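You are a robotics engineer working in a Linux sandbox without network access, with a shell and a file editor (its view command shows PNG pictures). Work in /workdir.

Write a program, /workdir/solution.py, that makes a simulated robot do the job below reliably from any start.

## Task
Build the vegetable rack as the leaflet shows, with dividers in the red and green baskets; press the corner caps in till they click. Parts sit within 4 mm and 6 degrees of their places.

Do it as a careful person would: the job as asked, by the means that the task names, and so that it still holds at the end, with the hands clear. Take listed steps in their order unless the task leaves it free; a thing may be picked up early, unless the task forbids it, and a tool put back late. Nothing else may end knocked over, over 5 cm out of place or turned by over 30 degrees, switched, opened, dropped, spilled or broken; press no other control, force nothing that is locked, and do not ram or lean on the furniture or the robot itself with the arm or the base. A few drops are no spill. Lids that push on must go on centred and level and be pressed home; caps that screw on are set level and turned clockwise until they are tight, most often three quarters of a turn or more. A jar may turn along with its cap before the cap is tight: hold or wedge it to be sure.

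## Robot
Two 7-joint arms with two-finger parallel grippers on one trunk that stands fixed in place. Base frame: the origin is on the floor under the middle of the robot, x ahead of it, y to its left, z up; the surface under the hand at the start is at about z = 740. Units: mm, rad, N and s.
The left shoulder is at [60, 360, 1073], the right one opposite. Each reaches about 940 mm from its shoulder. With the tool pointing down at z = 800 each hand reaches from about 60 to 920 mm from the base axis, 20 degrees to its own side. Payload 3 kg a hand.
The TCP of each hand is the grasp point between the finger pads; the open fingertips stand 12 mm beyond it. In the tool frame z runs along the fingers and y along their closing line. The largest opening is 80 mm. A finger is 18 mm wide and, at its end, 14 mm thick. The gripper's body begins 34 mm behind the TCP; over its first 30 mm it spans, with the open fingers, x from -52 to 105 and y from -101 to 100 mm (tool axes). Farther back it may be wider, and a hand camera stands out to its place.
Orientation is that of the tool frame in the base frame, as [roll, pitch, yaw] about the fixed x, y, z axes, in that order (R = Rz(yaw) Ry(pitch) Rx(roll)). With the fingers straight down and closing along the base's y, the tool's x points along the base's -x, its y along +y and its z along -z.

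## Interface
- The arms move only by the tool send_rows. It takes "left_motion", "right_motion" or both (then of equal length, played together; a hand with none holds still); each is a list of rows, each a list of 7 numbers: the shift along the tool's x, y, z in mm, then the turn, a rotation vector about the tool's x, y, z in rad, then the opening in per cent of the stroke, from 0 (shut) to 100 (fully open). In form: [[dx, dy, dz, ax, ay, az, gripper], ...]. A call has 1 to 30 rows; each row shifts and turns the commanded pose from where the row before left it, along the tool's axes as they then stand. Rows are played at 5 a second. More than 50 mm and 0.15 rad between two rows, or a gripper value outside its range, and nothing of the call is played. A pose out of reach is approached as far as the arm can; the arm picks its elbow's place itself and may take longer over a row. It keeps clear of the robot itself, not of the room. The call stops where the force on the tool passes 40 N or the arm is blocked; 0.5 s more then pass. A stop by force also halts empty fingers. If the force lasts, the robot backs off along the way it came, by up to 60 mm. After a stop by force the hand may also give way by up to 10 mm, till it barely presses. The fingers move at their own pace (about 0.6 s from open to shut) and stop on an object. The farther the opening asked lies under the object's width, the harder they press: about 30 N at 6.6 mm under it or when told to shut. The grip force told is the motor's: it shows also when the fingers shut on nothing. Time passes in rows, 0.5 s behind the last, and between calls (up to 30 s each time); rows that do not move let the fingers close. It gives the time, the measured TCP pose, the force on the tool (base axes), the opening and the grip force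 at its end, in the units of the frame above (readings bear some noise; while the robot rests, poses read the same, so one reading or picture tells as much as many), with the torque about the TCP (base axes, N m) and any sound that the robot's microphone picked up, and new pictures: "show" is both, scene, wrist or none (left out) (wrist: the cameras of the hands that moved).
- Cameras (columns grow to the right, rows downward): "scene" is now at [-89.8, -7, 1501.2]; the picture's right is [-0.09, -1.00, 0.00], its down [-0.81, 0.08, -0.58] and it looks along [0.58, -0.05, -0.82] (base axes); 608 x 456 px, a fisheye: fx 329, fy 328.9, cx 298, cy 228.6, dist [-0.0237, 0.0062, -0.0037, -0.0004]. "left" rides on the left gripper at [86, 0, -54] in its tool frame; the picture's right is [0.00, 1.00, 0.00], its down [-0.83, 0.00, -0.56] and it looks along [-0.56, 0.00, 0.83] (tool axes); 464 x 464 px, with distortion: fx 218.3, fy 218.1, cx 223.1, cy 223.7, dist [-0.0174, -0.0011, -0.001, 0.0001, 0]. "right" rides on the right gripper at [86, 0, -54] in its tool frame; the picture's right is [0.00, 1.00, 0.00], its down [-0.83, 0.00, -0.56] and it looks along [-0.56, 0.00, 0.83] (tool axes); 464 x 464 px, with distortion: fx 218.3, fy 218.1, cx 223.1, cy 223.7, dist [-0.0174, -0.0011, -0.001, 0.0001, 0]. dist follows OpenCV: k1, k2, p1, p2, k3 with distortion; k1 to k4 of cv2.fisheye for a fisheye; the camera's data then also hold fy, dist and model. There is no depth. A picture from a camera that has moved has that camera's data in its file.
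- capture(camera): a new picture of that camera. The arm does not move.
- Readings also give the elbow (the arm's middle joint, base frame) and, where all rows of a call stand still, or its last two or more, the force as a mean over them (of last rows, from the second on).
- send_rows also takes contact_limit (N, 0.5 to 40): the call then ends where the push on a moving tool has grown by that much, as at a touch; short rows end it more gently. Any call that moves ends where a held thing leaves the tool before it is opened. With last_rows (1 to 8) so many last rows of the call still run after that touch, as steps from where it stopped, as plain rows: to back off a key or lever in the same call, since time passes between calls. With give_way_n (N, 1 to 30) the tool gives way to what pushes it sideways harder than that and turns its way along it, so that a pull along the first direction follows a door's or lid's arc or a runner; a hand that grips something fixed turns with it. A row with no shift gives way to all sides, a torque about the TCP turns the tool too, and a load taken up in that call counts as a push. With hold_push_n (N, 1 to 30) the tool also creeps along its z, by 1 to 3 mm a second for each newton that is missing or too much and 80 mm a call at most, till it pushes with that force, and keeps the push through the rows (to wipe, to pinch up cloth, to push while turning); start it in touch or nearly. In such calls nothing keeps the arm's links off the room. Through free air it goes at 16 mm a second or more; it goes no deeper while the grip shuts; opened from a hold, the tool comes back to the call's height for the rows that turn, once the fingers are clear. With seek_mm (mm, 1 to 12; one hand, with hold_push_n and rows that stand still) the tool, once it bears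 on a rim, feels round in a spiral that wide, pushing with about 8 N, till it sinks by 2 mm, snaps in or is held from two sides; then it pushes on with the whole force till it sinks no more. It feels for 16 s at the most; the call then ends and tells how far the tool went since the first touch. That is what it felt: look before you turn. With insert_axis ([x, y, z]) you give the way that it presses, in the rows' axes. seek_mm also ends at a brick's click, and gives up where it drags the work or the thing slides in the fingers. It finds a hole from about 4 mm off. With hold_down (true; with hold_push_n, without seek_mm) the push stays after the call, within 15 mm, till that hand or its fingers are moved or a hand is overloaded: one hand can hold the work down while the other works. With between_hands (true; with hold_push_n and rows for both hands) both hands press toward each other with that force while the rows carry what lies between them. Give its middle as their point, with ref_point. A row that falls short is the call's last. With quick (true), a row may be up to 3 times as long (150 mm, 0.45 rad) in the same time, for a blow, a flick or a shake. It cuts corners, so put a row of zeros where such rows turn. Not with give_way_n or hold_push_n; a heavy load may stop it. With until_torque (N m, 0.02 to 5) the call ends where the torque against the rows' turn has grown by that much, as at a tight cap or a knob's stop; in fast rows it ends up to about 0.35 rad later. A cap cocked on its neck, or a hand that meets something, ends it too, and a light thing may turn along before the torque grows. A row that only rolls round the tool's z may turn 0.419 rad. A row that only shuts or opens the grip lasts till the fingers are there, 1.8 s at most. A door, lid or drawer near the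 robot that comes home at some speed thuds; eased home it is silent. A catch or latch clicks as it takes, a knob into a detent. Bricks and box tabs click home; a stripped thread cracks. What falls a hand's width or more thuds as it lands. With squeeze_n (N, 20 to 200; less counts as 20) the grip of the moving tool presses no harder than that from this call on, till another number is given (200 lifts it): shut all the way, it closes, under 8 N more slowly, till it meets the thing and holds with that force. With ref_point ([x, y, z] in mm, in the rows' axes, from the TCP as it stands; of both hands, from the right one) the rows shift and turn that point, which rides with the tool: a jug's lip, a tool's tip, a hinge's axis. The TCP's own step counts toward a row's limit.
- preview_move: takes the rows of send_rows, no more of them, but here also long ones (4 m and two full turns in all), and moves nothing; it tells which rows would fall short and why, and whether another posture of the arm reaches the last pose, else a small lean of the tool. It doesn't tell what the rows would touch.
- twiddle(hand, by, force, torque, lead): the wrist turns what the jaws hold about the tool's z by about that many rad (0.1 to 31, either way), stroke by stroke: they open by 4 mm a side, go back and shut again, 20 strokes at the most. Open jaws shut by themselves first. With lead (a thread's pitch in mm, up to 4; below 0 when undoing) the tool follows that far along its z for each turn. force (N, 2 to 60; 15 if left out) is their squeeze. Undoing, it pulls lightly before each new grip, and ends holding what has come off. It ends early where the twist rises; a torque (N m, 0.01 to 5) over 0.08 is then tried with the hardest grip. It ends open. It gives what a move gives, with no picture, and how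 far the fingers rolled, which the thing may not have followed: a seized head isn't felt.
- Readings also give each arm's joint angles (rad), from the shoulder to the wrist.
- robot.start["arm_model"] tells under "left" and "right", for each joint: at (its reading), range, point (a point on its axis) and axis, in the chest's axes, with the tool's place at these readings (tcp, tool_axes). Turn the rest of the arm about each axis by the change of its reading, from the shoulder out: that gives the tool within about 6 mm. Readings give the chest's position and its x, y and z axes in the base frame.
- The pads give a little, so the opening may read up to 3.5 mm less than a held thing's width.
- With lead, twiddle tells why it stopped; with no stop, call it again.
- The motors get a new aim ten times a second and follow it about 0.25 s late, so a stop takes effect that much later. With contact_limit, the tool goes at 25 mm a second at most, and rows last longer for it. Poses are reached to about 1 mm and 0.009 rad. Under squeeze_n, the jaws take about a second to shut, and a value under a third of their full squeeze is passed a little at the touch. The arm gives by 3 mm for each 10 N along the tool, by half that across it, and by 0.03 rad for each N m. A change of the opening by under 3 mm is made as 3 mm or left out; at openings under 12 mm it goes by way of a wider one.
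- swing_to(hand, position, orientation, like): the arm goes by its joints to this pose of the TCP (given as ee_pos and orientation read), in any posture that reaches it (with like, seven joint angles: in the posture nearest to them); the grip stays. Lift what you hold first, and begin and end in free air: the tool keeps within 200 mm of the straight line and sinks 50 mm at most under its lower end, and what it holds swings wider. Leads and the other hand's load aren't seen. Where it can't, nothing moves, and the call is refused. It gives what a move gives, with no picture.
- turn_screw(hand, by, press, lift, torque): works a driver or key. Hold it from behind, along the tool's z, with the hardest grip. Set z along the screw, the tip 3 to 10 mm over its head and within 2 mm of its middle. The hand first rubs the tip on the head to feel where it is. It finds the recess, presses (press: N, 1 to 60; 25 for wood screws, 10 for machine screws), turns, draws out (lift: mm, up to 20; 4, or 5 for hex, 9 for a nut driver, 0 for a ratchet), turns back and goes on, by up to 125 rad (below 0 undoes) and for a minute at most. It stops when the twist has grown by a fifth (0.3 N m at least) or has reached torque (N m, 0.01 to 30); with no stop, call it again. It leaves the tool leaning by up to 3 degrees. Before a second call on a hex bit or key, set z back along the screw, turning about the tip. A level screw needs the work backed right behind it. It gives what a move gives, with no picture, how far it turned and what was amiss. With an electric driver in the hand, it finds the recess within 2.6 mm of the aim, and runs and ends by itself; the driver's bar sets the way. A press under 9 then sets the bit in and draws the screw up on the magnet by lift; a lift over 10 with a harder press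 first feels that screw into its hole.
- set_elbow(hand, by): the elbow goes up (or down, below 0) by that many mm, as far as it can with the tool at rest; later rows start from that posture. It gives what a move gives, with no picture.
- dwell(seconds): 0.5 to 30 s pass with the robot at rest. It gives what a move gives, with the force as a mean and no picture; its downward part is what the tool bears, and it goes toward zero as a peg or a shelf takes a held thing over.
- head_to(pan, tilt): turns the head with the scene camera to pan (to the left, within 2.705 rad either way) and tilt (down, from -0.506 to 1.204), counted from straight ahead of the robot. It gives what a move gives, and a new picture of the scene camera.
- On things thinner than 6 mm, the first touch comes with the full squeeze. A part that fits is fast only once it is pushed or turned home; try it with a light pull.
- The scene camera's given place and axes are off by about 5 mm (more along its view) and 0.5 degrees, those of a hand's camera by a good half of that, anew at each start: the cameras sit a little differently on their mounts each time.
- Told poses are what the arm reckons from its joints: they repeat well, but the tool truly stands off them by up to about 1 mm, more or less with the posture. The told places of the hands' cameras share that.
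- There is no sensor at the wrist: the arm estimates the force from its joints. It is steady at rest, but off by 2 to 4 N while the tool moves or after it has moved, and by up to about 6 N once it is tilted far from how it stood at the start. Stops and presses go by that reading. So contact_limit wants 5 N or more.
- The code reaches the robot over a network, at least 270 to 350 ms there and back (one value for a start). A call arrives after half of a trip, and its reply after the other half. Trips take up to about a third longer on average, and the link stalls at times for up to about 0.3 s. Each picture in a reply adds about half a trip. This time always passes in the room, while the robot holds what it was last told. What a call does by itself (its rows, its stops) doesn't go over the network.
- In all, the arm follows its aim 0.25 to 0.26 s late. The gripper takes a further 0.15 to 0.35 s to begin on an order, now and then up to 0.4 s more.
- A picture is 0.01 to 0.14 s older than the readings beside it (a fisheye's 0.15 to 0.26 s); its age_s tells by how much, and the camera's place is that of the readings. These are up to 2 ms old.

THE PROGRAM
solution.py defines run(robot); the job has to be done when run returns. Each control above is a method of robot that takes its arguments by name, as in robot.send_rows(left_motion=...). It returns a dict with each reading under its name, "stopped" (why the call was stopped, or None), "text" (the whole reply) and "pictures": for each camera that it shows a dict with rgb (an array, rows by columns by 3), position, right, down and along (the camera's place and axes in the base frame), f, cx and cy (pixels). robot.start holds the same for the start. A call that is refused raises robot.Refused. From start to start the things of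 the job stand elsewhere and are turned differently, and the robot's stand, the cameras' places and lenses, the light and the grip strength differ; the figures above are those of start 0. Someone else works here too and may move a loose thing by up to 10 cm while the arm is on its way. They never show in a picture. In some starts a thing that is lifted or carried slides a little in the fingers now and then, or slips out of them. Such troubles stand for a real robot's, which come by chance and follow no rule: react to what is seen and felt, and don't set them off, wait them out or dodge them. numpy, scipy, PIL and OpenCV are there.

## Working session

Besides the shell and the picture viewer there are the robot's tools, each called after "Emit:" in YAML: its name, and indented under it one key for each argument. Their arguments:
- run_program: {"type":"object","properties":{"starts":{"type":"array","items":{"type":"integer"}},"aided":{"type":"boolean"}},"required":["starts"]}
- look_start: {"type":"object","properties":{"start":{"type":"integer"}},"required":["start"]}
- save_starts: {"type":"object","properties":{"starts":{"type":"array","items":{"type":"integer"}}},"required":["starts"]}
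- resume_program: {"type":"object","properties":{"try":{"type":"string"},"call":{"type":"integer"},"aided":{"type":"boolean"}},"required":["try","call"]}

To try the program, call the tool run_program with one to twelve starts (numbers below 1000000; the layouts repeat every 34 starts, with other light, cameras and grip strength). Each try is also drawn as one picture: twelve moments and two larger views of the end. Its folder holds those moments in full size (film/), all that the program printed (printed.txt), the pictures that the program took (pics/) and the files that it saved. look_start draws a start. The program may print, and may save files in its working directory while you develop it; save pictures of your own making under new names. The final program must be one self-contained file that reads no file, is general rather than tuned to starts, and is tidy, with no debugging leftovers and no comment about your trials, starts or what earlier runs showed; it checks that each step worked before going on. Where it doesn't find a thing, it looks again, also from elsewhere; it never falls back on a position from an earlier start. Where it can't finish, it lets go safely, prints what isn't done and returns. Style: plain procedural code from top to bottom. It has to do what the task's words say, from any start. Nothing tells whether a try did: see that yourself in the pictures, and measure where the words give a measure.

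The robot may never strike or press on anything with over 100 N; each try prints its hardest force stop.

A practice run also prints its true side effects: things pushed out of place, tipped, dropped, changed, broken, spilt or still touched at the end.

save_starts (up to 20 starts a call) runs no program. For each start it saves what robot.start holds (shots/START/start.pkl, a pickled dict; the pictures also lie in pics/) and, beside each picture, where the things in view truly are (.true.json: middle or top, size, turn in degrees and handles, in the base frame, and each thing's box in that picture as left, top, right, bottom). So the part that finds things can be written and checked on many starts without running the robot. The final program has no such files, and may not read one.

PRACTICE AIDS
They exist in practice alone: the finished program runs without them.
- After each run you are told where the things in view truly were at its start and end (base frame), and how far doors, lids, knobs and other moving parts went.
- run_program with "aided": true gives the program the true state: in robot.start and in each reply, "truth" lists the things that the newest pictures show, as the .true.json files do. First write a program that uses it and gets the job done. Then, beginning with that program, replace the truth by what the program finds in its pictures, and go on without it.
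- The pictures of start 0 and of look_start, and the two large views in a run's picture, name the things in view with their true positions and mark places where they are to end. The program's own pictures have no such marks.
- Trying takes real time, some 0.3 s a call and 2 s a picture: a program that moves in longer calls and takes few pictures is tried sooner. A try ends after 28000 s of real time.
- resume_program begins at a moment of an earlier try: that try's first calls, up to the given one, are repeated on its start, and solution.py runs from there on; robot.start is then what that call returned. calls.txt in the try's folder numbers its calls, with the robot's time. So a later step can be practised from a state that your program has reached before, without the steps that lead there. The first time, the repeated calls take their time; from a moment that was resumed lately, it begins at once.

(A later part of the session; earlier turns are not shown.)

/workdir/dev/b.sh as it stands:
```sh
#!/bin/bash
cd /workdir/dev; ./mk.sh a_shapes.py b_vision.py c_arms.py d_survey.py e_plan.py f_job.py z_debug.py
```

```bash
cd /workdir/dev; wc -l *.py b.sh; cat a_shapes.py; cat c_arms.py
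```

```text
   204 a_shapes.py
   361 b_vision.py
   246 c_arms.py
    25 cam.py
   167 d_survey.py
    25 e1.py
    25 e2.py
    56 e3.py
    16 e4.py
    87 e5.py
   139 e_plan.py
     4 ed.py
   338 f_job.py
    33 lib0.py
    49 lib1.py
    10 mont.py
    19 sm.py
    12 t1.py
    19 t10.py
    11 t11.py
    21 t12.py
    16 t13.py
    13 t14.py
    22 t15.py
    12 t16.py
    17 t17.py
    10 t18.py
    12 t19.py
    64 t2.py
    11 t20.py
    16 t21.py
     8 t22.py
    14 t23.py
    15 t24.py
    11 t25.py
     9 t26.py
    19 t27.py
    31 t3.py
    14 t4.py
    12 t5.py
     9 t6.py
     9 t7.py
    24 t8.py
    26 t9.py
    47 tl.py
    29 tp.py
    36 z_debug.py
     2 b.sh
  2375 total
"""Build the vegetable rack: dividers, posts, baskets and caps in the leaflet's order.

Poses are 4x4 matrices in the base frame (mm, rad). Every part is found by matching a
model of its edges to the pictures, and looked at again before it is gripped, while it
is held over its place, and after it has been let go.
"""
import contextlib
import itertools
import re

import cv2
import numpy as np
from scipy.ndimage import maximum_filter1d
from scipy.optimize import least_squares
from scipy.spatial.transform import Rotation

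# ---------------------------------------------------------------- the kit's measures

TABLE = 740.0
BOARD = 752.0
HOLDER_TOP = 772.0
RING_TOP = 767.5
RED_RIM = 810.0
RACK_TOP = 1047.0
BASKET_HEIGHT = 50.0
BASKET_FLOOR = 46.0
WALL = (111.2, 66.2)
SOCKETS = [(sx * 103.0, sy * 58.0) for sx in (-1, 1) for sy in (-1, 1)]
SLOTS = (-36.3, 36.3)
POST_BODY = 60.0
DIVIDER_HALF = (63.5, 2.0, 28.0)
POST_PROFILE = [(0, -48), (5, -48), (7.4, -44), (7.4, -30), (11, -30),
                (11, 30), (7.4, 30), (7.4, 44), (5, 48), (0, 48)]
CAP_PROFILE = [(0, -12), (4.8, -12), (7, -8.5), (7, 0), (12.5, 0), (12.5, 10), (9.7, 15), (0, 15)]
BASKETS = ("red", "yellow", "green")
KIT = dict(red=1, yellow=1, green=1, divider=4, post=8, cap=4)
NAMES = {kind: kind + " basket" * (kind in BASKETS) for kind in KIT}

X, Y, Z = np.eye(3)


# ---------------------------------------------------------------- poses

def pose(position=(0, 0, 0), turn=(0, 0, 0)):
    T = np.eye(4)
    T[:3, :3] = Rotation.from_rotvec(np.array(turn, float)).as_matrix()
    T[:3, 3] = position
    return T


def inverse(T):
    out = np.eye(4)
    out[:3, :3] = T[:3, :3].T
    out[:3, 3] = -T[:3, 3] @ T[:3, :3]
    return out


def apply(T, points):
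    return np.asarray(points, float) @ T[:3, :3].T + T[:3, 3]


def shifted(T, by):
    return pose(by) @ T


def turn_of(T):
    return Rotation.from_matrix(T[:3, :3]).as_rotvec()


def unit(v):
    return v / np.maximum(np.linalg.norm(v, axis=-1, keepdims=True), 1e-9)


def distance(A, B):
    return np.linalg.norm(A[:3, 3] - B[:3, 3])


def heading(T):
    return np.arctan2(T[1, 0], T[0, 0])


def grid(*axes):
    return np.array(list(itertools.product(*axes)), float)


def span(reach, step):
    count = int(round(reach / step))
    return np.arange(-count, count + 1) * step


def box(x0, x1, y0, y1, z0, z1):
    return np.sort(np.array([[x0, y0, z0], [x1, y1, z1]], float), axis=0)


def box_points(corners, step):
    """Points on the faces of a box."""
    points = grid(*[np.linspace(a, b, int((b - a) / step) + 2) for a, b in corners.T])
    return points[np.isclose(points[:, None], corners).any(axis=(1, 2))]


# ---------------------------------------------------------------- shapes
# An edge sample is (point, normal of one face, normal of the other, is it on the outline).
# It shows where just one of its faces looks at the camera; a crease always shows.

def crease(point, face, outward):
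    return point, face + 0.01 * outward, -face + 0.01 * outward, False


def lathe_edges(profile, centre=(0, 0, 0), facets=32, step=6.0):
    profile = np.array(profile, float)
    runs = np.diff(profile, axis=0)
    slopes = unit(runs[:, ::-1] * [1, -1])
    edges = []
    for angle in np.arange(facets) * 2 * np.pi / facets:
        out, left, right = [np.array([np.cos(angle + d), np.sin(angle + d), 0])
                            for d in (0, np.pi / facets, -np.pi / facets)]
        for k, (run, (nr, nz)) in enumerate(zip(runs, slopes)):
            count = int(np.ceil(abs(run[1]) / step))
            for r, z in profile[k] + run * (np.arange(count)[:, None] + 0.5) / max(count, 1):
                edges.append((centre + r * out + z * Z, nr * left + nz * Z, nr * right + nz * Z, True))
            if k and runs[k - 1, 0] * run[1] > runs[k - 1, 1] * run[0]:
                (r, z), (pr, pz) = profile[k], slopes[k - 1]
                edges.append((centre + r * out + z * Z, pr * out + pz * Z, nr * out + nz * Z, True))
    return edges


def circle_creases(radius, centre, inward=False, count=24):
    outs = [np.array([np.cos(a), np.sin(a), 0]) for a in np.arange(count) * 2 * np.pi / count]
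    return [crease(centre + radius * out, Z, -out if inward else out) for out in outs]


def make_shape(edges, boxes, cloud):
    points, first, second, outline = (np.array(column) for column in zip(*edges))
    return dict(points=points, first=first, second=second, outline=outline, boxes=np.array(boxes),
                cloud=np.unique(np.round(cloud), axis=0), radius=np.linalg.norm(points, axis=1).max())


def lathe_shape(profile, creases=()):
    boxes = [box(-0.7 * r0, 0.7 * r0, -0.7 * r0, 0.7 * r0, z0, z1)
             for (r0, z0), (r1, z1) in zip(profile, profile[1:]) if r0 == r1]
    cloud = [edge[0] for edge in lathe_edges(profile, facets=12, step=8.0)]
    return make_shape(lathe_edges(profile) + list(creases), boxes, cloud)


def divider_shape():
    half = np.array(DIVIDER_HALF)
    edges = []
    for along, a, b in ((0, 1, 2), (2, 0, 1), (1, 2, 0)):
        stations = span(half[along] - 4, 5.0) if along != 1 else span(0.8, 0.4)
        for sa, sb, s in grid((-1, 1), (-1, 1), stations):
            na, nb = sa * np.eye(3)[a], sb * np.eye(3)[b]
            point = s * np.eye(3)[along] + (half[a] - 0.1) * na + (half[b] - 0.1) * nb
            edges.append((point, na, nb, True))
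            if along == 1:
                edges += [crease(point, na, nb)] * 2
    solid = np.array([-half, half])
    return make_shape(edges, [solid * [0.99, 0.8, 0.98]], box_points(solid, 8.0))


def basket_shape():
    """The origin is in the middle of the rim, x runs along the long walls."""
    low = -BASKET_HEIGHT
    edges, boxes = [], [box(-110, 110, -65, 65, low + 0.5, -BASKET_FLOOR - 0.5)]
    for x, y in SOCKETS:
        centre = np.array([x, y, 0])
        tube = lathe_edges([(0, low), (12, low), (12, 0), (0, 0)], centre, step=12.0)
        edges += [edge for edge in tube if ((edge[0] - centre)[:2] * np.sign([x, y])).max() > 9]
        edges += circle_creases(8.9, centre, inward=True) + circle_creases(11.9, centre)
        boxes.append(box(x - 8.4, x + 8.4, y - 8.4, y + 8.4, low + 0.5, -1))
    for s in (-1, 1):
        for out, along, middle, reach in ((s * X, Y, WALL[0], 42), (s * Y, X, WALL[1], 84)):
            for station in span(reach, 7.0):
                top = middle * out + station * along
                edges += [(top + 1.7 * out, Z, out, True), (top + 1.7 * out + low * Z, -Z, out, True),
                          crease(top + 1.7 * out, Z, out), crease(top - 1.7 * out, Z, -out)]
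            ends = [(middle + d) * out + d * (reach + 6) * along for d in (-1, 1)]
            boxes.append(np.sort([ends[0] + (low + 0.5) * Z, ends[1] - Z], axis=0))
    for i, j in grid(range(-7, 8), range(-3, 4)):
        for side in (X, -X, Y, -Y):
            edges.append((np.array([12 * i, 12.57 * j, -BASKET_FLOOR]) + side * [2.9, 3.1, 0], Z, -side, False))
    cloud = [box_points(solid, 9.0) for solid in boxes] + [[edge[0] for edge in edges if not edge[3]]]
    return make_shape(edges, boxes, np.vstack(cloud))


SHAPES = dict.fromkeys(BASKETS, basket_shape())
SHAPES["post"] = lathe_shape(POST_PROFILE, circle_creases(11, 30 * Z))
SHAPES["cap"] = lathe_shape(CAP_PROFILE, circle_creases(9.7, 15 * Z, count=40))
SHAPES["divider"] = divider_shape()


def finger_boxes(width):
    gap = width / 2
    tiers = ((9, 0, 14, -8, 12), (10, 8, 22, -20, -8), (11, 13, 29, -34, -20))
    return [box(-half, half, s * (gap + inner), s * (gap + outer), z0, z1)
            for half, inner, outer, z0, z1 in tiers for s in (-1, 1)]


HOLDERS = dict(post=box(-11, 11, -11, 11, -48, -31), divider=box(-67, 67, -6, 6, -28, -8))
HAND_BOXES = [box(-18, 18, -101, 101, -100, -34), box(-24, 24, -101, 101, -100, -44),
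              box(-53, 70, -18, 18, -95, -62), box(-53, -24, -18, 18, -90, -44),
              box(68, 106, -18, 18, -85, -46), box(-45, 45, -45, 45, -290, -80),
              box(-75, 45, -75, 75, -155, -105)]



# ---------------------------------------------------------------- the arms' geometry

SIDES = dict(left=1, right=-1)
DOWN = pose(turn=np.pi * Y)
EASY_STRETCH = 700.0
HOVER = 28.0
HAND_CLOUD = np.vstack([box_points(solid, 14.0) for solid in HAND_BOXES])


def shoulder(hand):
    return np.array([60.0, SIDES[hand] * 360.0, 1073.0])


def hanging(position, yaw=0.0, lean=0.0):
    """A pose with the fingers pointing down, or leaning towards the camera's side."""
    return pose(position, yaw * Z) @ pose(turn=lean * Y) @ DOWN


def finger_cloud(width):
    return np.vstack([box_points(solid, 4.0) for solid in finger_boxes(width)])


def wrist_centres(hand, poses):
    axis = poses[:, :3, 2]
    flange = poses[:, :3, 3] - 207 * axis
    back = shoulder(hand) - flange
    return flange + 88 * unit(back - (back * axis).sum(1, keepdims=True) * axis)


def stretch(hand, poses):
    return np.linalg.norm(wrist_centres(hand, poses) - shoulder(hand), axis=1)


def forearm_points(hand, poses):
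    """Points along the forearm's axis, with the elbow up."""
    wrists, length = wrist_centres(hand, poses), stretch(hand, poses)[:, None]
    back = (shoulder(hand) - wrists) / length
    cosine = np.clip((length ** 2 + 393 ** 2 - 327 ** 2) / (2 * 393 * length), -1, 1)
    along = cosine * back + np.sqrt(1 - cosine ** 2) * unit(Z - back * back[:, 2:])
    return wrists[:, None] + along[:, None] * np.arange(0, 300, 60)[:, None]


def about_shoulder(hand, poses):
    """Poses as radius, bearing, height, the last joint's roll and the tool's lean (two numbers)."""
    x, y, _ = (poses[:, :3, 3] - shoulder(hand)).T
    bearing = np.arctan2(y, x)
    turns = Rotation.from_rotvec(-bearing[:, None] * Z) * Rotation.from_matrix(poses[:, :3, :3])
    axis = turns.apply(Z)
    lean = unit(np.cross(-Z, axis)) * np.arccos(np.clip(-axis[:, 2:], -1, 1))
    ahead = (Rotation.from_rotvec(-lean) * turns).apply(-X)
    roll = (SIDES[hand] * np.arctan2(ahead[:, 1], ahead[:, 0]) + 3.93) % (2 * np.pi) - 3.93
    return np.column_stack([np.hypot(x, y), bearing, poses[:, 2, 3], roll, lean[:, :2]])


def arc(hand, start, goal, widest):
    """Poses from start to goal round the shoulder, within a radius, rolling the way that the last joint can."""
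    a, b = about_shoulder(hand, np.array([start, goal]))
    corners = [a, np.append(min(a[0], widest), a[1:]), np.append(min(b[0], widest), b[1:]), b]
    stations = [a]
    for a, b in zip(corners, corners[1:]):
        length = np.linalg.norm((b - a) * [1, max(a[0], b[0]), 1, 280, 280, 280])
        stations += list(np.linspace(a, b, int(np.ceil(length / 38)) + 1)[1:])
    return np.array([pose(shoulder(hand) * [1, 1, 0], bearing * Z) @ pose([radius, 0, z], [*lean, 0])
                     @ hanging([0, 0, 0], SIDES[hand] * roll) for radius, bearing, z, roll, *lean in stations])


def within_reach(hand, T, pivot):
    """T, leaned about the pivot just enough to be easy for the arm."""
    axis = unit(np.cross(Z, T[:3, 3] - shoulder(hand)))
    poses = np.array([pose(pivot, lean * axis) @ shifted(T, -np.array(pivot))
                      for lean in sorted(span(0.7, 0.05), key=abs)])
    return poses[np.maximum(abs(stretch(hand, poses) - 475), 205).argmin()]


# ---------------------------------------------------------------- keeping clear

MAP_CORNER, MAP_SIZE, MAP_CELL = np.array([0, -800]), (600, 800), 2.0


def map_cells(points):
    cells = np.round((points[..., :2] - MAP_CORNER) / MAP_CELL).astype(int)
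    return tuple(np.moveaxis(np.clip(cells, 0, np.array(MAP_SIZE) - 1), -1, 0))


def add_to_map(heights, points):
    np.maximum.at(heights, map_cells(points), points[:, 2])


def relief(cell, skip=None):
    """A map of how high the things on the table stand, and a hand that waits to pass something on."""
    heights = cell["fixtures"].copy()
    if cell["waiting"]:
        add_to_map(heights, apply(tool_pose(cell, cell["waiting"]), np.vstack([HAND_CLOUD, finger_cloud(56)])))
    for part in cell["parts"]:
        if part is not skip:
            add_to_map(heights, apply(part["pose"], SHAPES[part["kind"]]["cloud"]))
    return heights


def backdrop(view, centre):
    """A map of the pale things that rise behind the board: the leaflet and the wall."""
    points = np.column_stack([grid(*map(range, MAP_SIZE)) * MAP_CELL + MAP_CORNER, np.full(np.prod(MAP_SIZE), TABLE)])
    paleness = sample(layers(view, "post")[0], project(view, points))
    usual = np.median(paleness[np.linalg.norm(points[:, :2] - centre[:2], axis=1) < 300])
    pale = ((paleness > usual + 1.6) & (points[:, 0] > centre[0] + 80)).reshape(MAP_SIZE).astype(np.uint8)
    pale = cv2.morphologyEx(pale, cv2.MORPH_OPEN, np.ones((5, 5)))
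    pale = np.maximum.accumulate(cv2.morphologyEx(pale, cv2.MORPH_CLOSE, np.ones((35, 35))), axis=0)
    return np.float32(pale * np.minimum(TABLE + 30 + 4 * MAP_CELL * np.cumsum(pale, axis=0), 1020))


def padded(heights, margin):
    """The map with everything on it grown by the margin."""
    cells = max(round(margin / MAP_CELL), 1)
    square = np.ones((2 * int(0.42 * cells) + 1,) * 2)
    diamond = cv2.getStructuringElement(cv2.MORPH_CROSS, (3, 3))
    return cv2.dilate(cv2.dilate(heights, square), diamond, iterations=cells - int(0.42 * cells)) + margin


def rise_needed(heights, points):
    """How far each set of points has to rise to lie above the map."""
    return (heights[map_cells(points)] - points[..., 2]).max(1)


def carried(poses, cloud):
    return cloud @ poses[:, :3, :3].transpose(0, 2, 1) + poses[:, None, :3, 3]


def route(cell, hand, start, goal, load=None, held=None):
    """Poses from start to goal that keep the arm, and a load at its pose in the hand, above everything."""
    heights = np.maximum(relief(cell, load), RED_RIM)
    near, far = padded(heights, 22), padded(heights, 85)
    cloud = [HAND_CLOUD, finger_cloud(50)]
    if load:
        cloud.append(apply(shifted(held, (HOVER - 22) * Z), SHAPES[load["kind"]]["cloud"]))
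    ways = []
    for widest in (2000, 760, 720, 680, 640, 600):
        poses = arc(hand, start, goal, widest)
        needed = poses[:, 2, 3] + np.maximum(rise_needed(near, carried(poses, np.vstack(cloud))),
                                             rise_needed(far, forearm_points(hand, poses)))
        ridge = np.minimum(np.maximum.accumulate(needed), np.maximum.accumulate(needed[::-1])[::-1])
        poses[:, 2, 3] = np.maximum(poses[:, 2, 3], maximum_filter1d(ridge, 3))
        ways.append((stretch(hand, poses).max(), poses))
        if ways[-1][0] < EASY_STRETCH:
            break
    return [start, *min(ways, key=lambda way: round(way[0] / 3))[1], goal]


# ---------------------------------------------------------------- moving and looking

class Hitch(Exception):
    """A step went wrong in a way that calls for a fresh look and another try."""


class Failure(Exception):
    """The job can't be finished."""


def tool_pose(cell, hand):
    T = pose(cell["reading"][hand + "_ee_pos"])
    T[:3, :3] = Rotation.from_euler("xyz", cell["reading"][hand + "_orientation"]).as_matrix()
    return T


def jaw_width(cell, hand):
    return cell["reading"][hand + "_gripper_width"]


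def rows_through(poses, opening, step=45.0, turn=0.145):
    rows = []
    for change in (inverse(A) @ B for A, B in zip(poses, poses[1:])):
        shift, spin = change[:3, 3], turn_of(change)
        count = int(np.ceil(max(np.linalg.norm(shift) / step, np.linalg.norm(spin) / turn) - 1e-3))
        rows += [[*Rotation.from_rotvec(-spin * k / count).apply(shift / count), *spin / count, opening / 0.8]
                 for k in range(count)]
    return np.array(rows).tolist()


def play(cell, hand, rows, **options):
    """Play the rows. Returns whether they ended at a touch; anything else that stops them is a hitch."""
    for first in range(0, len(rows), 30):
        reading = cell["robot"].send_rows(**{hand + "_motion": rows[first:first + 30]}, show="none", **options)
        cell["reading"] = reading
        cell["clicks"] += len(re.findall("heard.*(snap|click)", reading["text"]))
        if "as much as was asked" in (reading["stopped"] or ""):
            return True
        if reading["stopped"] or "out of reach" in reading["text"]:
            raise Hitch(f"the {hand} arm stopped: {reading['stopped'] or 'out of reach'}")
    return False


def follow(cell, hand, poses, step=45.0, **options):
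    return play(cell, hand, rows_through([tool_pose(cell, hand), *poses], cell["opening"][hand], step), **options)


def lift(cell, hand, by, step=45.0, **options):
    return follow(cell, hand, [shifted(tool_pose(cell, hand), by * Z)], step, **options)


def set_jaws(cell, hand, opening):
    if opening != cell["opening"][hand]:
        cell["opening"][hand] = opening
        play(cell, hand, [[0, 0, 0, 0, 0, 0, opening / 0.8]])


def travel(cell, hand, goal, load=None, held=None):
    follow(cell, hand, route(cell, hand, tool_pose(cell, hand), goal, load, held))


def other_hand(hand):
    return "left" if hand == "right" else "right"


def park(cell, hand):
    """Take the arm to its side of the table, and straighten out its posture there."""
    side = SIDES[hand]
    spot, posture = hanging([330, side * 670, 1150], side * 0.5), [side * 0.85, -0.45, 0, 2.33, 0, 1.27, side * 0.35]
    if distance(spot, tool_pose(cell, hand)) > 20:
        travel(cell, hand, spot)
    if np.abs(np.subtract(cell["reading"][hand + "_joint angles"], posture)[:3]).max() > 0.6:
        angles = Rotation.from_matrix(spot[:3, :3]).as_euler("xyz")
        with contextlib.suppress(cell["robot"].Refused):
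            cell["reading"] = cell["robot"].swing_to(
                hand=hand, position=spot[:3, 3].tolist(), orientation=angles.tolist(), like=posture)


def make_room(cell, hand):
    """Get the other arm out of this one's way."""
    if not cell["waiting"]:
        park(cell, other_hand(hand))


def look(cell, camera):
    picture = cell["robot"].capture(camera=camera)["pictures"][camera]
    if camera == "scene":
        return make_view(picture)
    return make_view(picture, cell["mounts"][camera], tool_pose(cell, camera), jaw_width(cell, camera))


def look_from(cell, hand, T, target):
    """Go to the pose, or as near as is easy while still facing the target, and take a picture."""
    make_room(cell, hand)
    cell["opening"][hand] = 80
    follow(cell, hand, route(cell, hand, tool_pose(cell, hand), within_reach(hand, T, target))[:-1])
    return look(cell, hand)
```

```bash
cd /workdir/dev; cat e_plan.py
```

```text
# ---------------------------------------------------------------- choosing a grip

SPINS = turned_round(np.eye(4), 2 * np.pi, np.pi / 12)
HALF_TURNS = turned_round(np.eye(4), 2 * np.pi, np.pi)

# turns: those that leave the part as it was.  grips: tool poses in its frame, each with a cost.
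# opening and width: of the jaws round it and on it.  slant: the most that their line may slope.
# lookout: the height for a last look before gripping.  depth: how far it goes into its seat.
# slips: how far it may come to lie off its grip, along and about the tool's axes; the usual case first.
HANDLING = dict.fromkeys(BASKETS, dict(
    turns=HALF_TURNS, opening=32, width=(1, 6), slant=0.2, lookout=100, depth=18,
    slips=[[8, 2, 8, 0.02, 0.04, 0.015], [8, 2, 28, 0.02, 0.12, 0.015]],
    grips=[(hanging([x, WALL[1], z], yaw, lean), abs(x) / 14 + (z + 24) / 5)
           for x, z, yaw, lean in grid((-58, -20, 0, 20, 58), (-24, -14), (0, np.pi), span(0.3, 0.075))]
    + [(hanging([WALL[0], y, -18], yaw, lean), 6)
       for y, yaw, lean in grid((-20, 0, 20), (-np.pi / 2, np.pi / 2), span(0.3, 0.075))]))
HANDLING["divider"] = dict(
    turns=HALF_TURNS + [DOWN @ turn for turn in HALF_TURNS], opening=24, width=(1.5, 6), slant=0.2, lookout=64, depth=46,
    slips=[[2, 3, 2, 0.02, 0.03, 0.02], [3, 3, 30, 0.02, 0.03, 0.02], [5, 3, 8, 0.02, 0.12, 0.02]],
    grips=[(hanging([x, 0, z], 0, lean), abs(x) / 8 + (z - 7) / 1.5)
           for x, z, lean in grid(span(25, 25), (7, 12, 19), span(0.45, 0.075))])
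HANDLING["post"] = dict(
    turns=SPINS + [DOWN @ spin for spin in SPINS], opening=44, width=(12, 25), slant=0.2, lookout=55, depth=18,
    slips=[[5, 3, 22, 0.02, 0.2, 1e-4]],
    grips=[(hanging(z * Z, 0, lean), (z - 19) / 1.5) for z in (19, 24) for lean in span(0.9, 0.15)]
    + [(hanging(18 * Z, 0, lean) @ pose(-6 * Z), 5) for lean in span(1.5, 0.15) if abs(lean) > 0.5])
HANDLING["cap"] = dict(
    turns=SPINS, opening=37, width=(19, 27), slant=0.2, lookout=35, depth=12,
    slips=[[5, 3, 10, 0.02, 0.25, 1e-4]],
    grips=[(hanging((2 + 10 * np.cos(lean) + 9 * abs(np.sin(lean))) * Z, 0, lean) @ pose(-2 * Z), 0)
           for lean in span(1.5, 0.15)]
    + [(hanging(5 * Z, 0, side * lean) @ pose(-7 * Z), 10) for side, lean in grid((-1, 1), (1.1, 1.3, 1.55))]
    + [(hanging(7 * Z, 0, side * lean) @ pose(-11 * Z), 10) for side, lean in grid((-1, 1), (2.2, 2.35, 2.5))])

# A divider that lies flat is pinched across its edges, near one end.
BY_EDGES = dict(
    HANDLING["divider"], opening=80, width=(50, 60), slant=1.1, lookout=45, depth=18,
    slips=[[3, 2, 2, 0.03, 0.03, 0.02]],
    grips=[(pose([-50, 10.5, 0], np.pi / 2 * X) @ pose(turn=yaw * Z), cost) for yaw, cost in ((np.pi, 0), (0, 8))])


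def clearances(heights):
    """The map, padded for the fingers, the hand and the forearm: by the least margin, then by ampler ones."""
    floored = np.maximum(heights, BOARD)
    return [[padded(heights, margin) for margin in (0, 4, 7)],
            [padded(floored, margin) for margin in (3, 9, 18)],
            [padded(floored, margin) for margin in (55, 68, 80)]]


def grip_costs(cell, hand, how, kind, T, maps, headroom):
    """For a part at T: how awkward each of its turns and grips is for this arm (infinite if impossible)."""
    poses = np.array([T @ turn @ grip for turn in how["turns"] for grip, _ in how["grips"]])
    _, bearing, _, roll, *lean = about_shoulder(hand, poses).T
    tilt = np.hypot(*lean)
    strain = np.maximum(*[abs(stretch(hand, shifted(poses, rise * Z)) - 468) for rise in (0, headroom)])
    costs = (tilt / 0.35) ** 2 + ((roll + 0.4) / 2.2) ** 4 + (np.maximum(strain - 205, 0) / 22) ** 2 + bearing ** 2
    costs[(tilt > 1.6) | (strain > 244) | (abs(roll + 0.8) > 2.7) | (abs(poses[:, 2, 1]) > how["slant"])] = np.inf
    for failed in cell["failed"][hand]:
        apart = np.linalg.norm((poses - failed)[:, :3] * [30, 30, 30, 1], axis=(1, 2))
        costs += 200 / (1 + apart) ** 1.7
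    viable = np.flatnonzero(np.isfinite(costs))
    if len(viable):
        fingers = carried(poses[viable], finger_cloud(how["opening"]))
        floor = min(underside(kind, T), 1000) + (0 if how is BY_EDGES else 1.5) - 0.5
        costs[viable[(fingers[..., 2].min(1) < floor) & (abs(poses[viable, 2, 1]) < 0.5)]] = np.inf
        clouds = fingers, carried(poses[viable], HAND_CLOUD), forearm_points(hand, poses[viable])
        for points, margins in zip(clouds, maps):
            for heights, cost in zip(margins, (np.inf, 2, 1)):
                costs[viable[rise_needed(heights, points) > 0]] += cost
    return costs.reshape(len(how["turns"]), -1)


def seat_pose(seat):
    return seat["base"]["pose"] @ seat["local"]


def spot_seat(T):
    """A place to set a part down at that is no part of the rack."""
    return dict(base=dict(kind=None, pose=T), local=np.eye(4))


def best_plan(cell, parts, seats, liking, how):
    """The least awkward way to bring one of the parts into one of the seats; liking adds to a pair's cost."""
    kind, maps, plans = parts[0]["kind"], clearances(relief(cell)), []
    for hand in [hand for hand in SIDES if hand != cell["waiting"]]:
        picks = [grip_costs(cell, hand, how, kind, part["pose"], maps, how["lookout"]) for part in parts]
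        places = [grip_costs(cell, hand, how, kind, seat_pose(seat), maps, how["depth"] + HOVER) for seat in seats]
        for (part, pick), (seat, place) in itertools.product(zip(parts, picks), zip(seats, places)):
            costs = pick.min(0) + place.min(0) + [cost for _, cost in how["grips"]]
            n = costs.argmin()
            taken, placed = how["turns"][pick[:, n].argmin()], how["turns"][place[:, n].argmin()]
            grip = taken @ how["grips"][n][0]
            plans.append(dict(cost=costs[n] + 0.6 * (hand != cell["busy"]) + liking(part, seat), hand=hand, how=how,
                              part=part, seat=seat, grip=grip, held=inverse(grip), turn=placed @ inverse(taken)))
    return min(plans, key=lambda plan: plan["cost"])


def tool_poses(plan):
    """Where the tool takes hold of the part, and where it lets go."""
    return plan["part"]["pose"] @ plan["grip"], seat_pose(plan["seat"]) @ plan["turn"] @ plan["grip"]


def first_shortfall(cell, plan):
    """The first of the plan's two tool poses that the arm can't get to, or None."""
    hand, how = plan["hand"], plan["how"]
    poses = [tool_pose(cell, hand)]
    for goal, headroom, load in zip(tool_poses(plan), (how["lookout"], how["depth"] + HOVER), (None, plan["part"])):
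        way = route(cell, hand, poses[-1], shifted(goal, headroom * Z), load, plan["held"])
        poses += way[1:-2:len(way) // 11 + 1] + way[-2:] + [goal]
        rows = rows_through(poses, 40, step=2000.0, turn=2.0)
        verdict = cell["robot"].preview_move(**{hand + "_motion": rows})["text"]
        if "fall short" in verdict:
            log("PREVIEW", len(rows), verdict)
            return goal
    return None


def no_liking(part, seat):
    return 0


def choose(cell, parts, seats, liking=no_liking, how=None):
    """The best plan that the arm can really follow, or None."""
    for _ in range(12 if parts and seats else 0):
        plan = best_plan(cell, parts, seats, liking, how or HANDLING[parts[0]["kind"]])
        log("PLAN", plan["part"]["kind"], plan["hand"], round(plan["cost"], 1), plan["part"]["pose"][:3, 3], seat_pose(plan["seat"])[:3, 3], about_shoulder(plan["hand"], np.array(tool_poses(plan)))[:, 3:].ravel(), plan["grip"][:3, 3])
        if not np.isfinite(plan["cost"]):
            break
        make_room(cell, plan["hand"])
        if first_shortfall(cell, plan) is None:
            return plan
        park(cell, plan["hand"])
        shortfall = first_shortfall(cell, plan)
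        if shortfall is None:
            return plan
        cell["failed"][plan["hand"]].append(shortfall)
    return None
```

```bash
cd /workdir/dev; cat f_job.py; cat z_debug.py
```

```text
# ---------------------------------------------------------------- moving one part

NUDGES = ((0, 0), (0, 0), (0, 1.2), (0, -1.2), (1.5, 0), (-1.5, 0), (0, 2.4), (0, -2.4))


def holds(cell, plan):
    least, most = plan["how"]["width"]
    return cell["opening"][plan["hand"]] == 0 and least < jaw_width(cell, plan["hand"]) < most


def pick_up(cell, plan):
    """Look closely at the part, and take hold of it where it is now."""
    hand, how, part = plan["hand"], plan["how"], plan["part"]
    kind = part["kind"]
    cell["busy"], cell["opening"][hand] = hand, how["opening"]
    travel(cell, hand, shifted(tool_poses(plan)[0], how["lookout"] * Z))
    T, quality = settle([look(cell, hand)], kind, part["pose"], 6, all_but(cell, part))
    log("PRE", kind, round(quality, 2), T[:3, 3] - part["pose"][:3, 3], check(kind, T))
    if quality > SURE:
        part["pose"] = T
    elif quality < 0.3 or not part["searched"]:
        raise Hitch(f"the {NAMES[kind]} wasn't seen where it had been")
    plan["origin"], goal = part["pose"], tool_poses(plan)[0]
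    follow(cell, hand, [shifted(goal, (how["lookout"] - 10) * Z), goal], 5.0, contact_limit=9)
    if distance(tool_pose(cell, hand), goal) > 4:
        lift(cell, hand, 5)
        follow(cell, hand, [goal], 5.0, contact_limit=11)
    if distance(tool_pose(cell, hand), goal) < 4:
        set_jaws(cell, hand, 0)
    if not holds(cell, plan):
        log("NOTE missed", distance(tool_pose(cell, hand), goal), jaw_width(cell, hand))
        cell["failed"][hand].append(goal)
        raise Hitch(f"the {NAMES[kind]} wasn't gripped")


def take_aim(cell, plan):
    """With the part above its seat: measure how it lies in the hand and where the rack stands."""
    part, base, view = plan["part"], plan["seat"]["base"], look(cell, plan["hand"])
    kind, expected = part["kind"], view["tool"] @ plan["held"]
    if not holds(cell, plan):
        raise Hitch(f"the {NAMES[kind]} slipped out")
    usual, *rare = plan["how"]["slips"]
    T, quality = fit([view], kind, expected, usual, (), view["tool"][:3, :3])
    if rare and quality < 0.8:
        slid = max([fit([view], kind, expected, slip, (), view["tool"][:3, :3]) for slip in rare], key=quality_of)
        if slid[1] > max(quality, 0.5) + 0.15:
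            T, quality = slid
    log("HELD", kind, round(quality, 2), (inverse(view["tool"]) @ T - plan["held"])[:3, 3], turn_of(inverse(view["tool"]) @ T @ inverse(plan["held"])), check(kind, T))
    part["pose"] = T if quality > LIKELY else expected
    plan["held"] = inverse(view["tool"]) @ part["pose"]
    if base["kind"] in BASKETS and kind not in BASKETS:
        T, quality = fit([view], base["kind"], base["pose"], [6, 6, 2, 0.008, 0.008, 0.03], all_but(cell, base))
        log("RACK", base["kind"], round(quality, 2), T[:3, 3] - base["pose"][:3, 3], round(heading(T) - heading(base["pose"]), 3), check(base["kind"], T))
        if quality < 0.5:
            raise Hitch("the rack wasn't seen where it had been")
        shift_rack(cell, base, T)


def tool_over(plan, height, nudge=(0, 0)):
    """The tool's pose that has the held part this high above its seat."""
    home = seat_pose(plan["seat"])
    return shifted(home, home[:3, :2] @ nudge + height * Z) @ plan["turn"] @ inverse(plan["held"])


def height_left(cell, plan):
    return (tool_pose(cell, plan["hand"]) @ plan["held"] - seat_pose(plan["seat"]))[2, 3]


def insert(cell, plan):
    """Carry the held part to its seat and push it home."""
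    hand, part, depth = plan["hand"], plan["part"], plan["how"]["depth"]
    travel(cell, hand, tool_over(plan, depth + HOVER), part, plan["held"])
    for nudge in NUDGES:
        aim = tool_over(plan, 0)
        take_aim(cell, plan)
        if distance(aim, tool_over(plan, 0)) > 5:
            follow(cell, hand, [tool_over(plan, depth + 16)])
            take_aim(cell, plan)
        follow(cell, hand, [tool_over(plan, depth + 12, nudge)], 15.0)
        touched = follow(cell, hand, [tool_over(plan, -9, nudge)], 4.0, contact_limit=8)
        left = height_left(cell, plan)
        log("DOWN", part["kind"], nudge, touched, left.round(1))
        if left < depth - 7 and (touched or left > -7):
            if plan["seat"]["base"]["kind"] and (left > 2.5 or part["kind"] == "cap"):
                lift(cell, hand, -max(left, 0) - 9, 3.0, contact_limit=18)
                log("PUSH", height_left(cell, plan).round(1), cell["clicks"])
            part["pose"] = seat_pose(plan["seat"]) @ plan["turn"]
            return
        lift(cell, hand, depth + 16 - left)
    raise Hitch(f"the {NAMES[part['kind']]} won't go in")


def let_go(cell, plan):
    set_jaws(cell, plan["hand"], plan["how"]["opening"])
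    lift(cell, plan["hand"], 50)


def press_cap(cell, hand, cap):
    """Press a cap with the tips of the shut fingers until it clicks."""
    clicks, above = cell["clicks"], tool_pose(cell, hand)
    set_jaws(cell, hand, 0)
    follow(cell, hand, [shifted(above, cap["pose"][:3, 3] + 28 * Z - apply(above, 10 * Z))])
    for force in (20, 32):
        if cell["clicks"] == clicks:
            lift(cell, hand, -27, 3.0, contact_limit=force)
            lift(cell, hand, 12)
    follow(cell, hand, [above])
    log("NOTE pressed", cell["clicks"] - clicks)


def look_across(cell, hand, T):
    """A picture of an upright divider's face."""
    poses = np.array([hanging(T[:3, 3] + 75 * Z, heading(T) + side * np.pi / 2) for side in (-1, 1)])
    return look_from(cell, hand, poses[abs(about_shoulder(hand, poses)[:, 3] + 0.4).argmin()], T[:3, 3])


def sits_home(cell, views, part):
    T, agreement = fit(views, part["kind"], part["pose"], [3, 3, 8, 0.03, 0.03, 0.02], all_but(cell, part))
    off = inverse(part["pose"]) @ T
    log("HOME", part["kind"], round(agreement, 2), off[:3, 3], turn_of(off), check(part["kind"], T))
    return agreement > 0.5 and abs(off[2, 3]) < 3.5 and np.hypot(*off[:2, 3]) < 6 and off[2, 2] > np.cos(0.08)


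def deliver(cell, plan):
    """Put the held part in its seat, let go, and see that a part of the rack sits as it should."""
    hand, part, seat, clicks = plan["hand"], plan["part"], plan["seat"], cell["clicks"]
    insert(cell, plan)
    let_go(cell, plan)
    if seat["base"]["kind"]:
        if part["kind"] == "cap" and cell["clicks"] == clicks:
            press_cap(cell, hand, part)
        view = look_across(cell, hand, part["pose"]) if part["kind"] == "divider" else look(cell, hand)
        if not (sits_home(cell, [view], part) or sits_home(cell, views_round(cell, part["pose"][:3, 3] - 20 * Z), part)):
            raise Hitch(f"the {NAMES[part['kind']]} doesn't sit in its place")
        part["fitted"] = seat["filled"] = True


def recover(cell, plan):
    """After a hitch: set down what the hand still holds, and find the rack and the part anew."""
    hand, part = plan["hand"], plan["part"]
    spot = part["pose"][:3, 3]
    if holds(cell, plan):
        cell["failed"][hand].append(tool_poses(plan)[1])
        spot = plan["origin"][:3, 3]
        try:
            insert(cell, dict(plan, seat=spot_seat(plan["origin"]), turn=np.eye(4)))
        except Hitch:
            if holds(cell, plan):
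                lift(cell, hand, TABLE - tool_pose(cell, hand)[2, 3], 5.0, contact_limit=8)
    if cell["opening"][hand] == 0:
        spot = (tool_pose(cell, hand) @ plan["held"])[:3, 3]
    cell["parts"] = all_but(cell, part)
    with contextlib.suppress(Hitch):
        let_go(cell, plan)
    persist(find_rack, cell)
    persist(search, cell, part["kind"], [spot])


def transfer(cell, parts, seats, liking=no_liking):
    """Bring one of the parts into one of the seats. Returns whether there was a way to."""
    plan = choose(cell, parts, seats, liking)
    if plan:
        try:
            pick_up(cell, plan)
            deliver(cell, plan)
        except Hitch as hitch:
            log("HITCH", hitch)
            recover(cell, plan)
            raise
    return bool(plan)


def persist(action, *arguments):
    """Do the action, beginning again after each hitch."""
    for _ in range(7):
        try:
            return action(*arguments)
        except Hitch as hitch:
            print(f"Trying again, as {hitch}.")
    raise Failure("a step keeps going wrong")


# ---------------------------------------------------------------- parts that lie awkwardly

def vacant(cell, kind):
    """The poses of this kind's empty holders."""
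    heights = padded(relief(cell), 0)
    poses = [holder["pose"] for holder in cell["holders"] if holder["kind"] == kind]
    return [T for T in poses if heights[map_cells(apply(T, box_points(HOLDERS[kind], 4.0)))].max() < HOLDER_TOP + 3]


def empty_rings(cell, kind):
    """Seats for a post or a cap in the rings that posts have left."""
    return [spot_seat(pose([*T[:2, 3], RING_TOP if kind == "cap" else BOARD + 48])) for T in vacant(cell, "post")]


def regrip(cell, parts, seats):
    """Stand a post or cap in a ring, or lay it between the rings, so that another grip gets it to a seat."""
    kind, middle = parts[0]["kind"], parts_of(cell, "red")[0]["pose"][1, 3]
    rings = np.array([holder["pose"][:2, 3] for holder in cell["holders"] if holder["kind"] == "post"])
    spots = [[*rings[side].mean(0), BOARD] for side in (rings[:, 1] > middle, rings[:, 1] < middle) if side.any()]
    lying = np.array([shifted(rest, spot) for spot in spots
                      for rest in turned_round(RESTS[kind][1 + (kind == "cap")][0], 2 * np.pi, np.pi / 4)])
    free = rise_needed(padded(relief(cell), 4), carried(lying, SHAPES[kind]["cloud"])) < 0
    stops = empty_rings(cell, kind) + [spot_seat(T) for T in lying[free]]
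    for stop in stops:
        onward = best_plan(cell, [dict(kind=kind, pose=seat_pose(stop))], seats, no_liking, HANDLING[kind])
        stop["onward"] = min(onward["cost"], 60)
    if transfer(cell, parts, stops, lambda part, stop: stop["onward"]):
        raise Hitch(f"the {NAMES[kind]} needed a new grip")
    return False


def hand_over(cell, parts, seats):
    """Pinch up a flat divider and pass it upright to the other hand, which takes it to a seat."""
    middle = parts_of(cell, "red")[0]["pose"][1, 3]
    meetings = [spot_seat(pose([x, middle, z], yaw * Z)) for x, z, yaw in grid((420, 500), (1020, 1180), span(0.4, 0.4))]
    plan = giving = choose(cell, parts, meetings, how=BY_EDGES)
    if not giving:
        return False
    giver, part = giving["hand"], giving["part"]
    try:
        pick_up(cell, giving)
        travel(cell, giver, tool_over(giving, 0), part, giving["held"])
        part["pose"], cell["waiting"] = tool_pose(cell, giver) @ giving["held"], giver
        taking = choose(cell, [part], seats)
        if not taking:
            raise Hitch("the other hand can't take the divider")
        pick_up(cell, taking)
        plan = taking
        set_jaws(cell, giver, BY_EDGES["opening"])
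        follow(cell, giver, [tool_pose(cell, giver) @ pose(-110 * Z)])
        cell["waiting"], plan["origin"] = None, (vacant(cell, "divider") or [seat_pose(plan["seat"])])[0]
        park(cell, giver)
        deliver(cell, plan)
    except Hitch as hitch:
        log("HITCH", hitch)
        if cell["waiting"] and plan is giving:
            set_jaws(cell, other_hand(giver), 40)
            park(cell, other_hand(giver))
        cell["waiting"] = None
        recover(cell, plan)
        raise
    return True


def pick_cost(cell, cap, maps):
    return min(grip_costs(cell, hand, HANDLING["cap"], "cap", cap["pose"], maps, 35).min() for hand in SIDES)


def boxed_in(cell):
    """The caps that the finished rack would make hard to get at, and those of them that can be taken now."""
    heights = cell["fixtures"].copy()
    tower = box_points(box(-116, 116, -71, 71, 0, RACK_TOP - RED_RIM), 3.0)
    add_to_map(heights, apply(parts_of(cell, "red")[0]["pose"], tower))
    built, bare, now = clearances(heights), clearances(cell["fixtures"]), clearances(relief(cell))
    caps = [cap for cap in loose(cell, "cap") if pick_cost(cell, cap, built) > pick_cost(cell, cap, bare) + 2]
    return caps, [cap for cap in caps if pick_cost(cell, cap, now) < 8]


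def make_way(cell):
    """Move a cap that the rack would box in to the farthest empty ring."""
    rack = parts_of(cell, "red")[0]["pose"]
    rings = [ring for ring in empty_rings(cell, "cap") if distance(seat_pose(ring), rack) > 240]
    transfer(cell, boxed_in(cell)[1], rings, lambda cap, ring: -distance(seat_pose(ring), rack) / 15)


# ---------------------------------------------------------------- the leaflet's steps

STEPS = (("divider", "red"), ("post", "red"), ("yellow", "red"), ("post", "yellow"),
         ("green", "yellow"), ("divider", "green"), ("cap", "green"))


def seats_on(basket, kind):
    if kind in BASKETS:
        places = [pose((POST_BODY + BASKET_HEIGHT) * Z)]
    elif kind == "divider":
        places = [pose([x, 0, DIVIDER_HALF[2] - BASKET_FLOOR], np.pi / 2 * Z) for x in SLOTS]
    else:
        places = [pose([x, y, POST_BODY / 2 if kind == "post" else 0]) for x, y in SOCKETS]
    return [dict(base=basket, local=place, filled=False) for place in places]


def loose(cell, kind):
    return [part for part in parts_of(cell, kind) if not part["fitted"]]


def fit_one(cell, kind, seats, caps_matter):
    """Fill one of the seats, with a part that has strayed if there is one.

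    While caps matter, posts are taken and set so that a cap that would be boxed in can be moved away.
    """
    caps, free = boxed_in(cell) if caps_matter else ([], [])

    def liking(part, seat):
        to_part, to_seat = (min([distance(T, cap["pose"]) for cap in caps], default=0)
                            for T in (part["pose"], seat_pose(seat)))
        return ((-distance(part["pose"], seat["base"]["pose"]) if free else to_part) - to_seat) / 15

    other_way = dict(divider=hand_over, post=regrip, cap=regrip).get(kind)
    for parts in ([part for part in loose(cell, kind) if part["searched"]], loose(cell, kind)):
        if parts and (transfer(cell, parts, seats, liking) or other_way and other_way(cell, parts, seats)):
            return
    raise Failure(f"no grip gets a {NAMES[kind]} to its place")


def do_step(cell, kind, carrier):
    seats, caps_matter = seats_on(parts_of(cell, carrier)[0], kind), (kind, carrier) == ("post", "red")
    while seats:
        persist(fit_one, cell, kind, seats, caps_matter)
        seats = [seat for seat in seats if not seat["filled"]]
        if caps_matter:
            persist(make_way, cell)


def run(robot):
    cell = dict(robot=robot, reading=robot.start, parts=[], holders=[], clicks=0, busy=None, waiting=None,
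                fixtures=np.full(MAP_SIZE, 1020, np.float32), opening=dict.fromkeys(SIDES, 80),
                mounts=dict.fromkeys(SIDES, np.eye(4)), failed={hand: [] for hand in SIDES})
    steps = list(STEPS)
    try:
        persist(survey, cell)
        _pickle.dump({k: v for k, v in cell.items() if k in ("mounts", "parts", "holders")} | dict(fixtures=cell["fixtures"].astype(np.int16)), open("survey.pkl", "wb"))
        while steps:
            do_step(cell, *steps[0])
            steps.pop(0)
        print(f"The rack is built; {cell['clicks']} clicks were heard.")
    except (Failure, robot.Refused) as trouble:
        left_over = ", ".join(f"{NAMES[kind]}{'s' * (kind not in BASKETS)} on the {NAMES[carrier]}"
                              for kind, carrier in steps)
        print(f"Stopped, as {trouble}. Not done: {left_over}.")
    for hand in SIDES:
        try:
            park(cell, hand)
        except (Hitch, robot.Refused) as trouble:
            print(f"The {hand} arm isn't parked, as {trouble}.")


# ======== development only ========
import pickle as _pickle, time as _time
_LOG = open('log.txt', 'w'); _REC = []
def log(*a): print(*a, file=_LOG, flush=True)
np.set_printoptions(precision=2, suppress=True, linewidth=200)
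_TRUTH = [None]
def check(kind, T):
    things = [t for t in _TRUTH[0] or [] if kind in t['name']]
    if not things: return ''
    c = apply(T, [0, 0, -25 if kind in BASKETS else 1.5 if kind == 'cap' else 0])
    t = min(things, key=lambda t: np.linalg.norm(c - t['centre']))
    return f"| err {c - t['centre']} tilt {np.degrees(np.arccos(min(1, abs(T[2, 2])))):.0f}/{t['tilt']}"
class _Spy:
    def __init__(s, robot): s.r = robot; s.start = robot.start; s.Refused = robot.Refused; s.n = 0; s.last = robot.start
    def __getattr__(s, name):
        def call(**k):
            r = getattr(s.r, name)(**k); s.n += 1
            h = 'left' if 'left_motion' in k else 'right' if 'right_motion' in k else k.get('hand')
            extra = [l[:160] for l in r['text'].split('\n') if not l.startswith(('left_', 'right_', 'time', 'chest', 'head', 'truth', 'left joints', 'right joints', 'pictures'))]
            if 'left_ee_pos' in r: s.last = r
            if name == 'send_rows':
                log(s.n, h[0], len(k[h + '_motion']), k.get('contact_limit', ''), 't', r['time'], r[h + '_ee_pos'], r[h + '_orientation'], 'F', r[h + '_ft_force'], 'w', r[h + '_gripper_width'], 'q', np.array(r[h + '_joint angles']), *extra)
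            elif name != 'preview_move': log(s.n, name, k.get('camera', ''), *extra[:2])
            if r.get('pictures'): _TRUTH[0] = r.get('truth')
            for c in r.get('pictures', {}):
                _REC.append(dict(tag='', n=s.n, cam=c, truth=r.get('truth'), **{a: b for a, b in s.last.items() if a.startswith(('left_', 'right_'))}))
                _pickle.dump(_REC, open('rec.pkl', 'wb'))
            return r
        return call
_run = run
def run(robot):
    t = _time.time()
    try: _run(_Spy(robot))
    finally: log('cpu', _time.process_time(), 'real', _time.time() - t)
```

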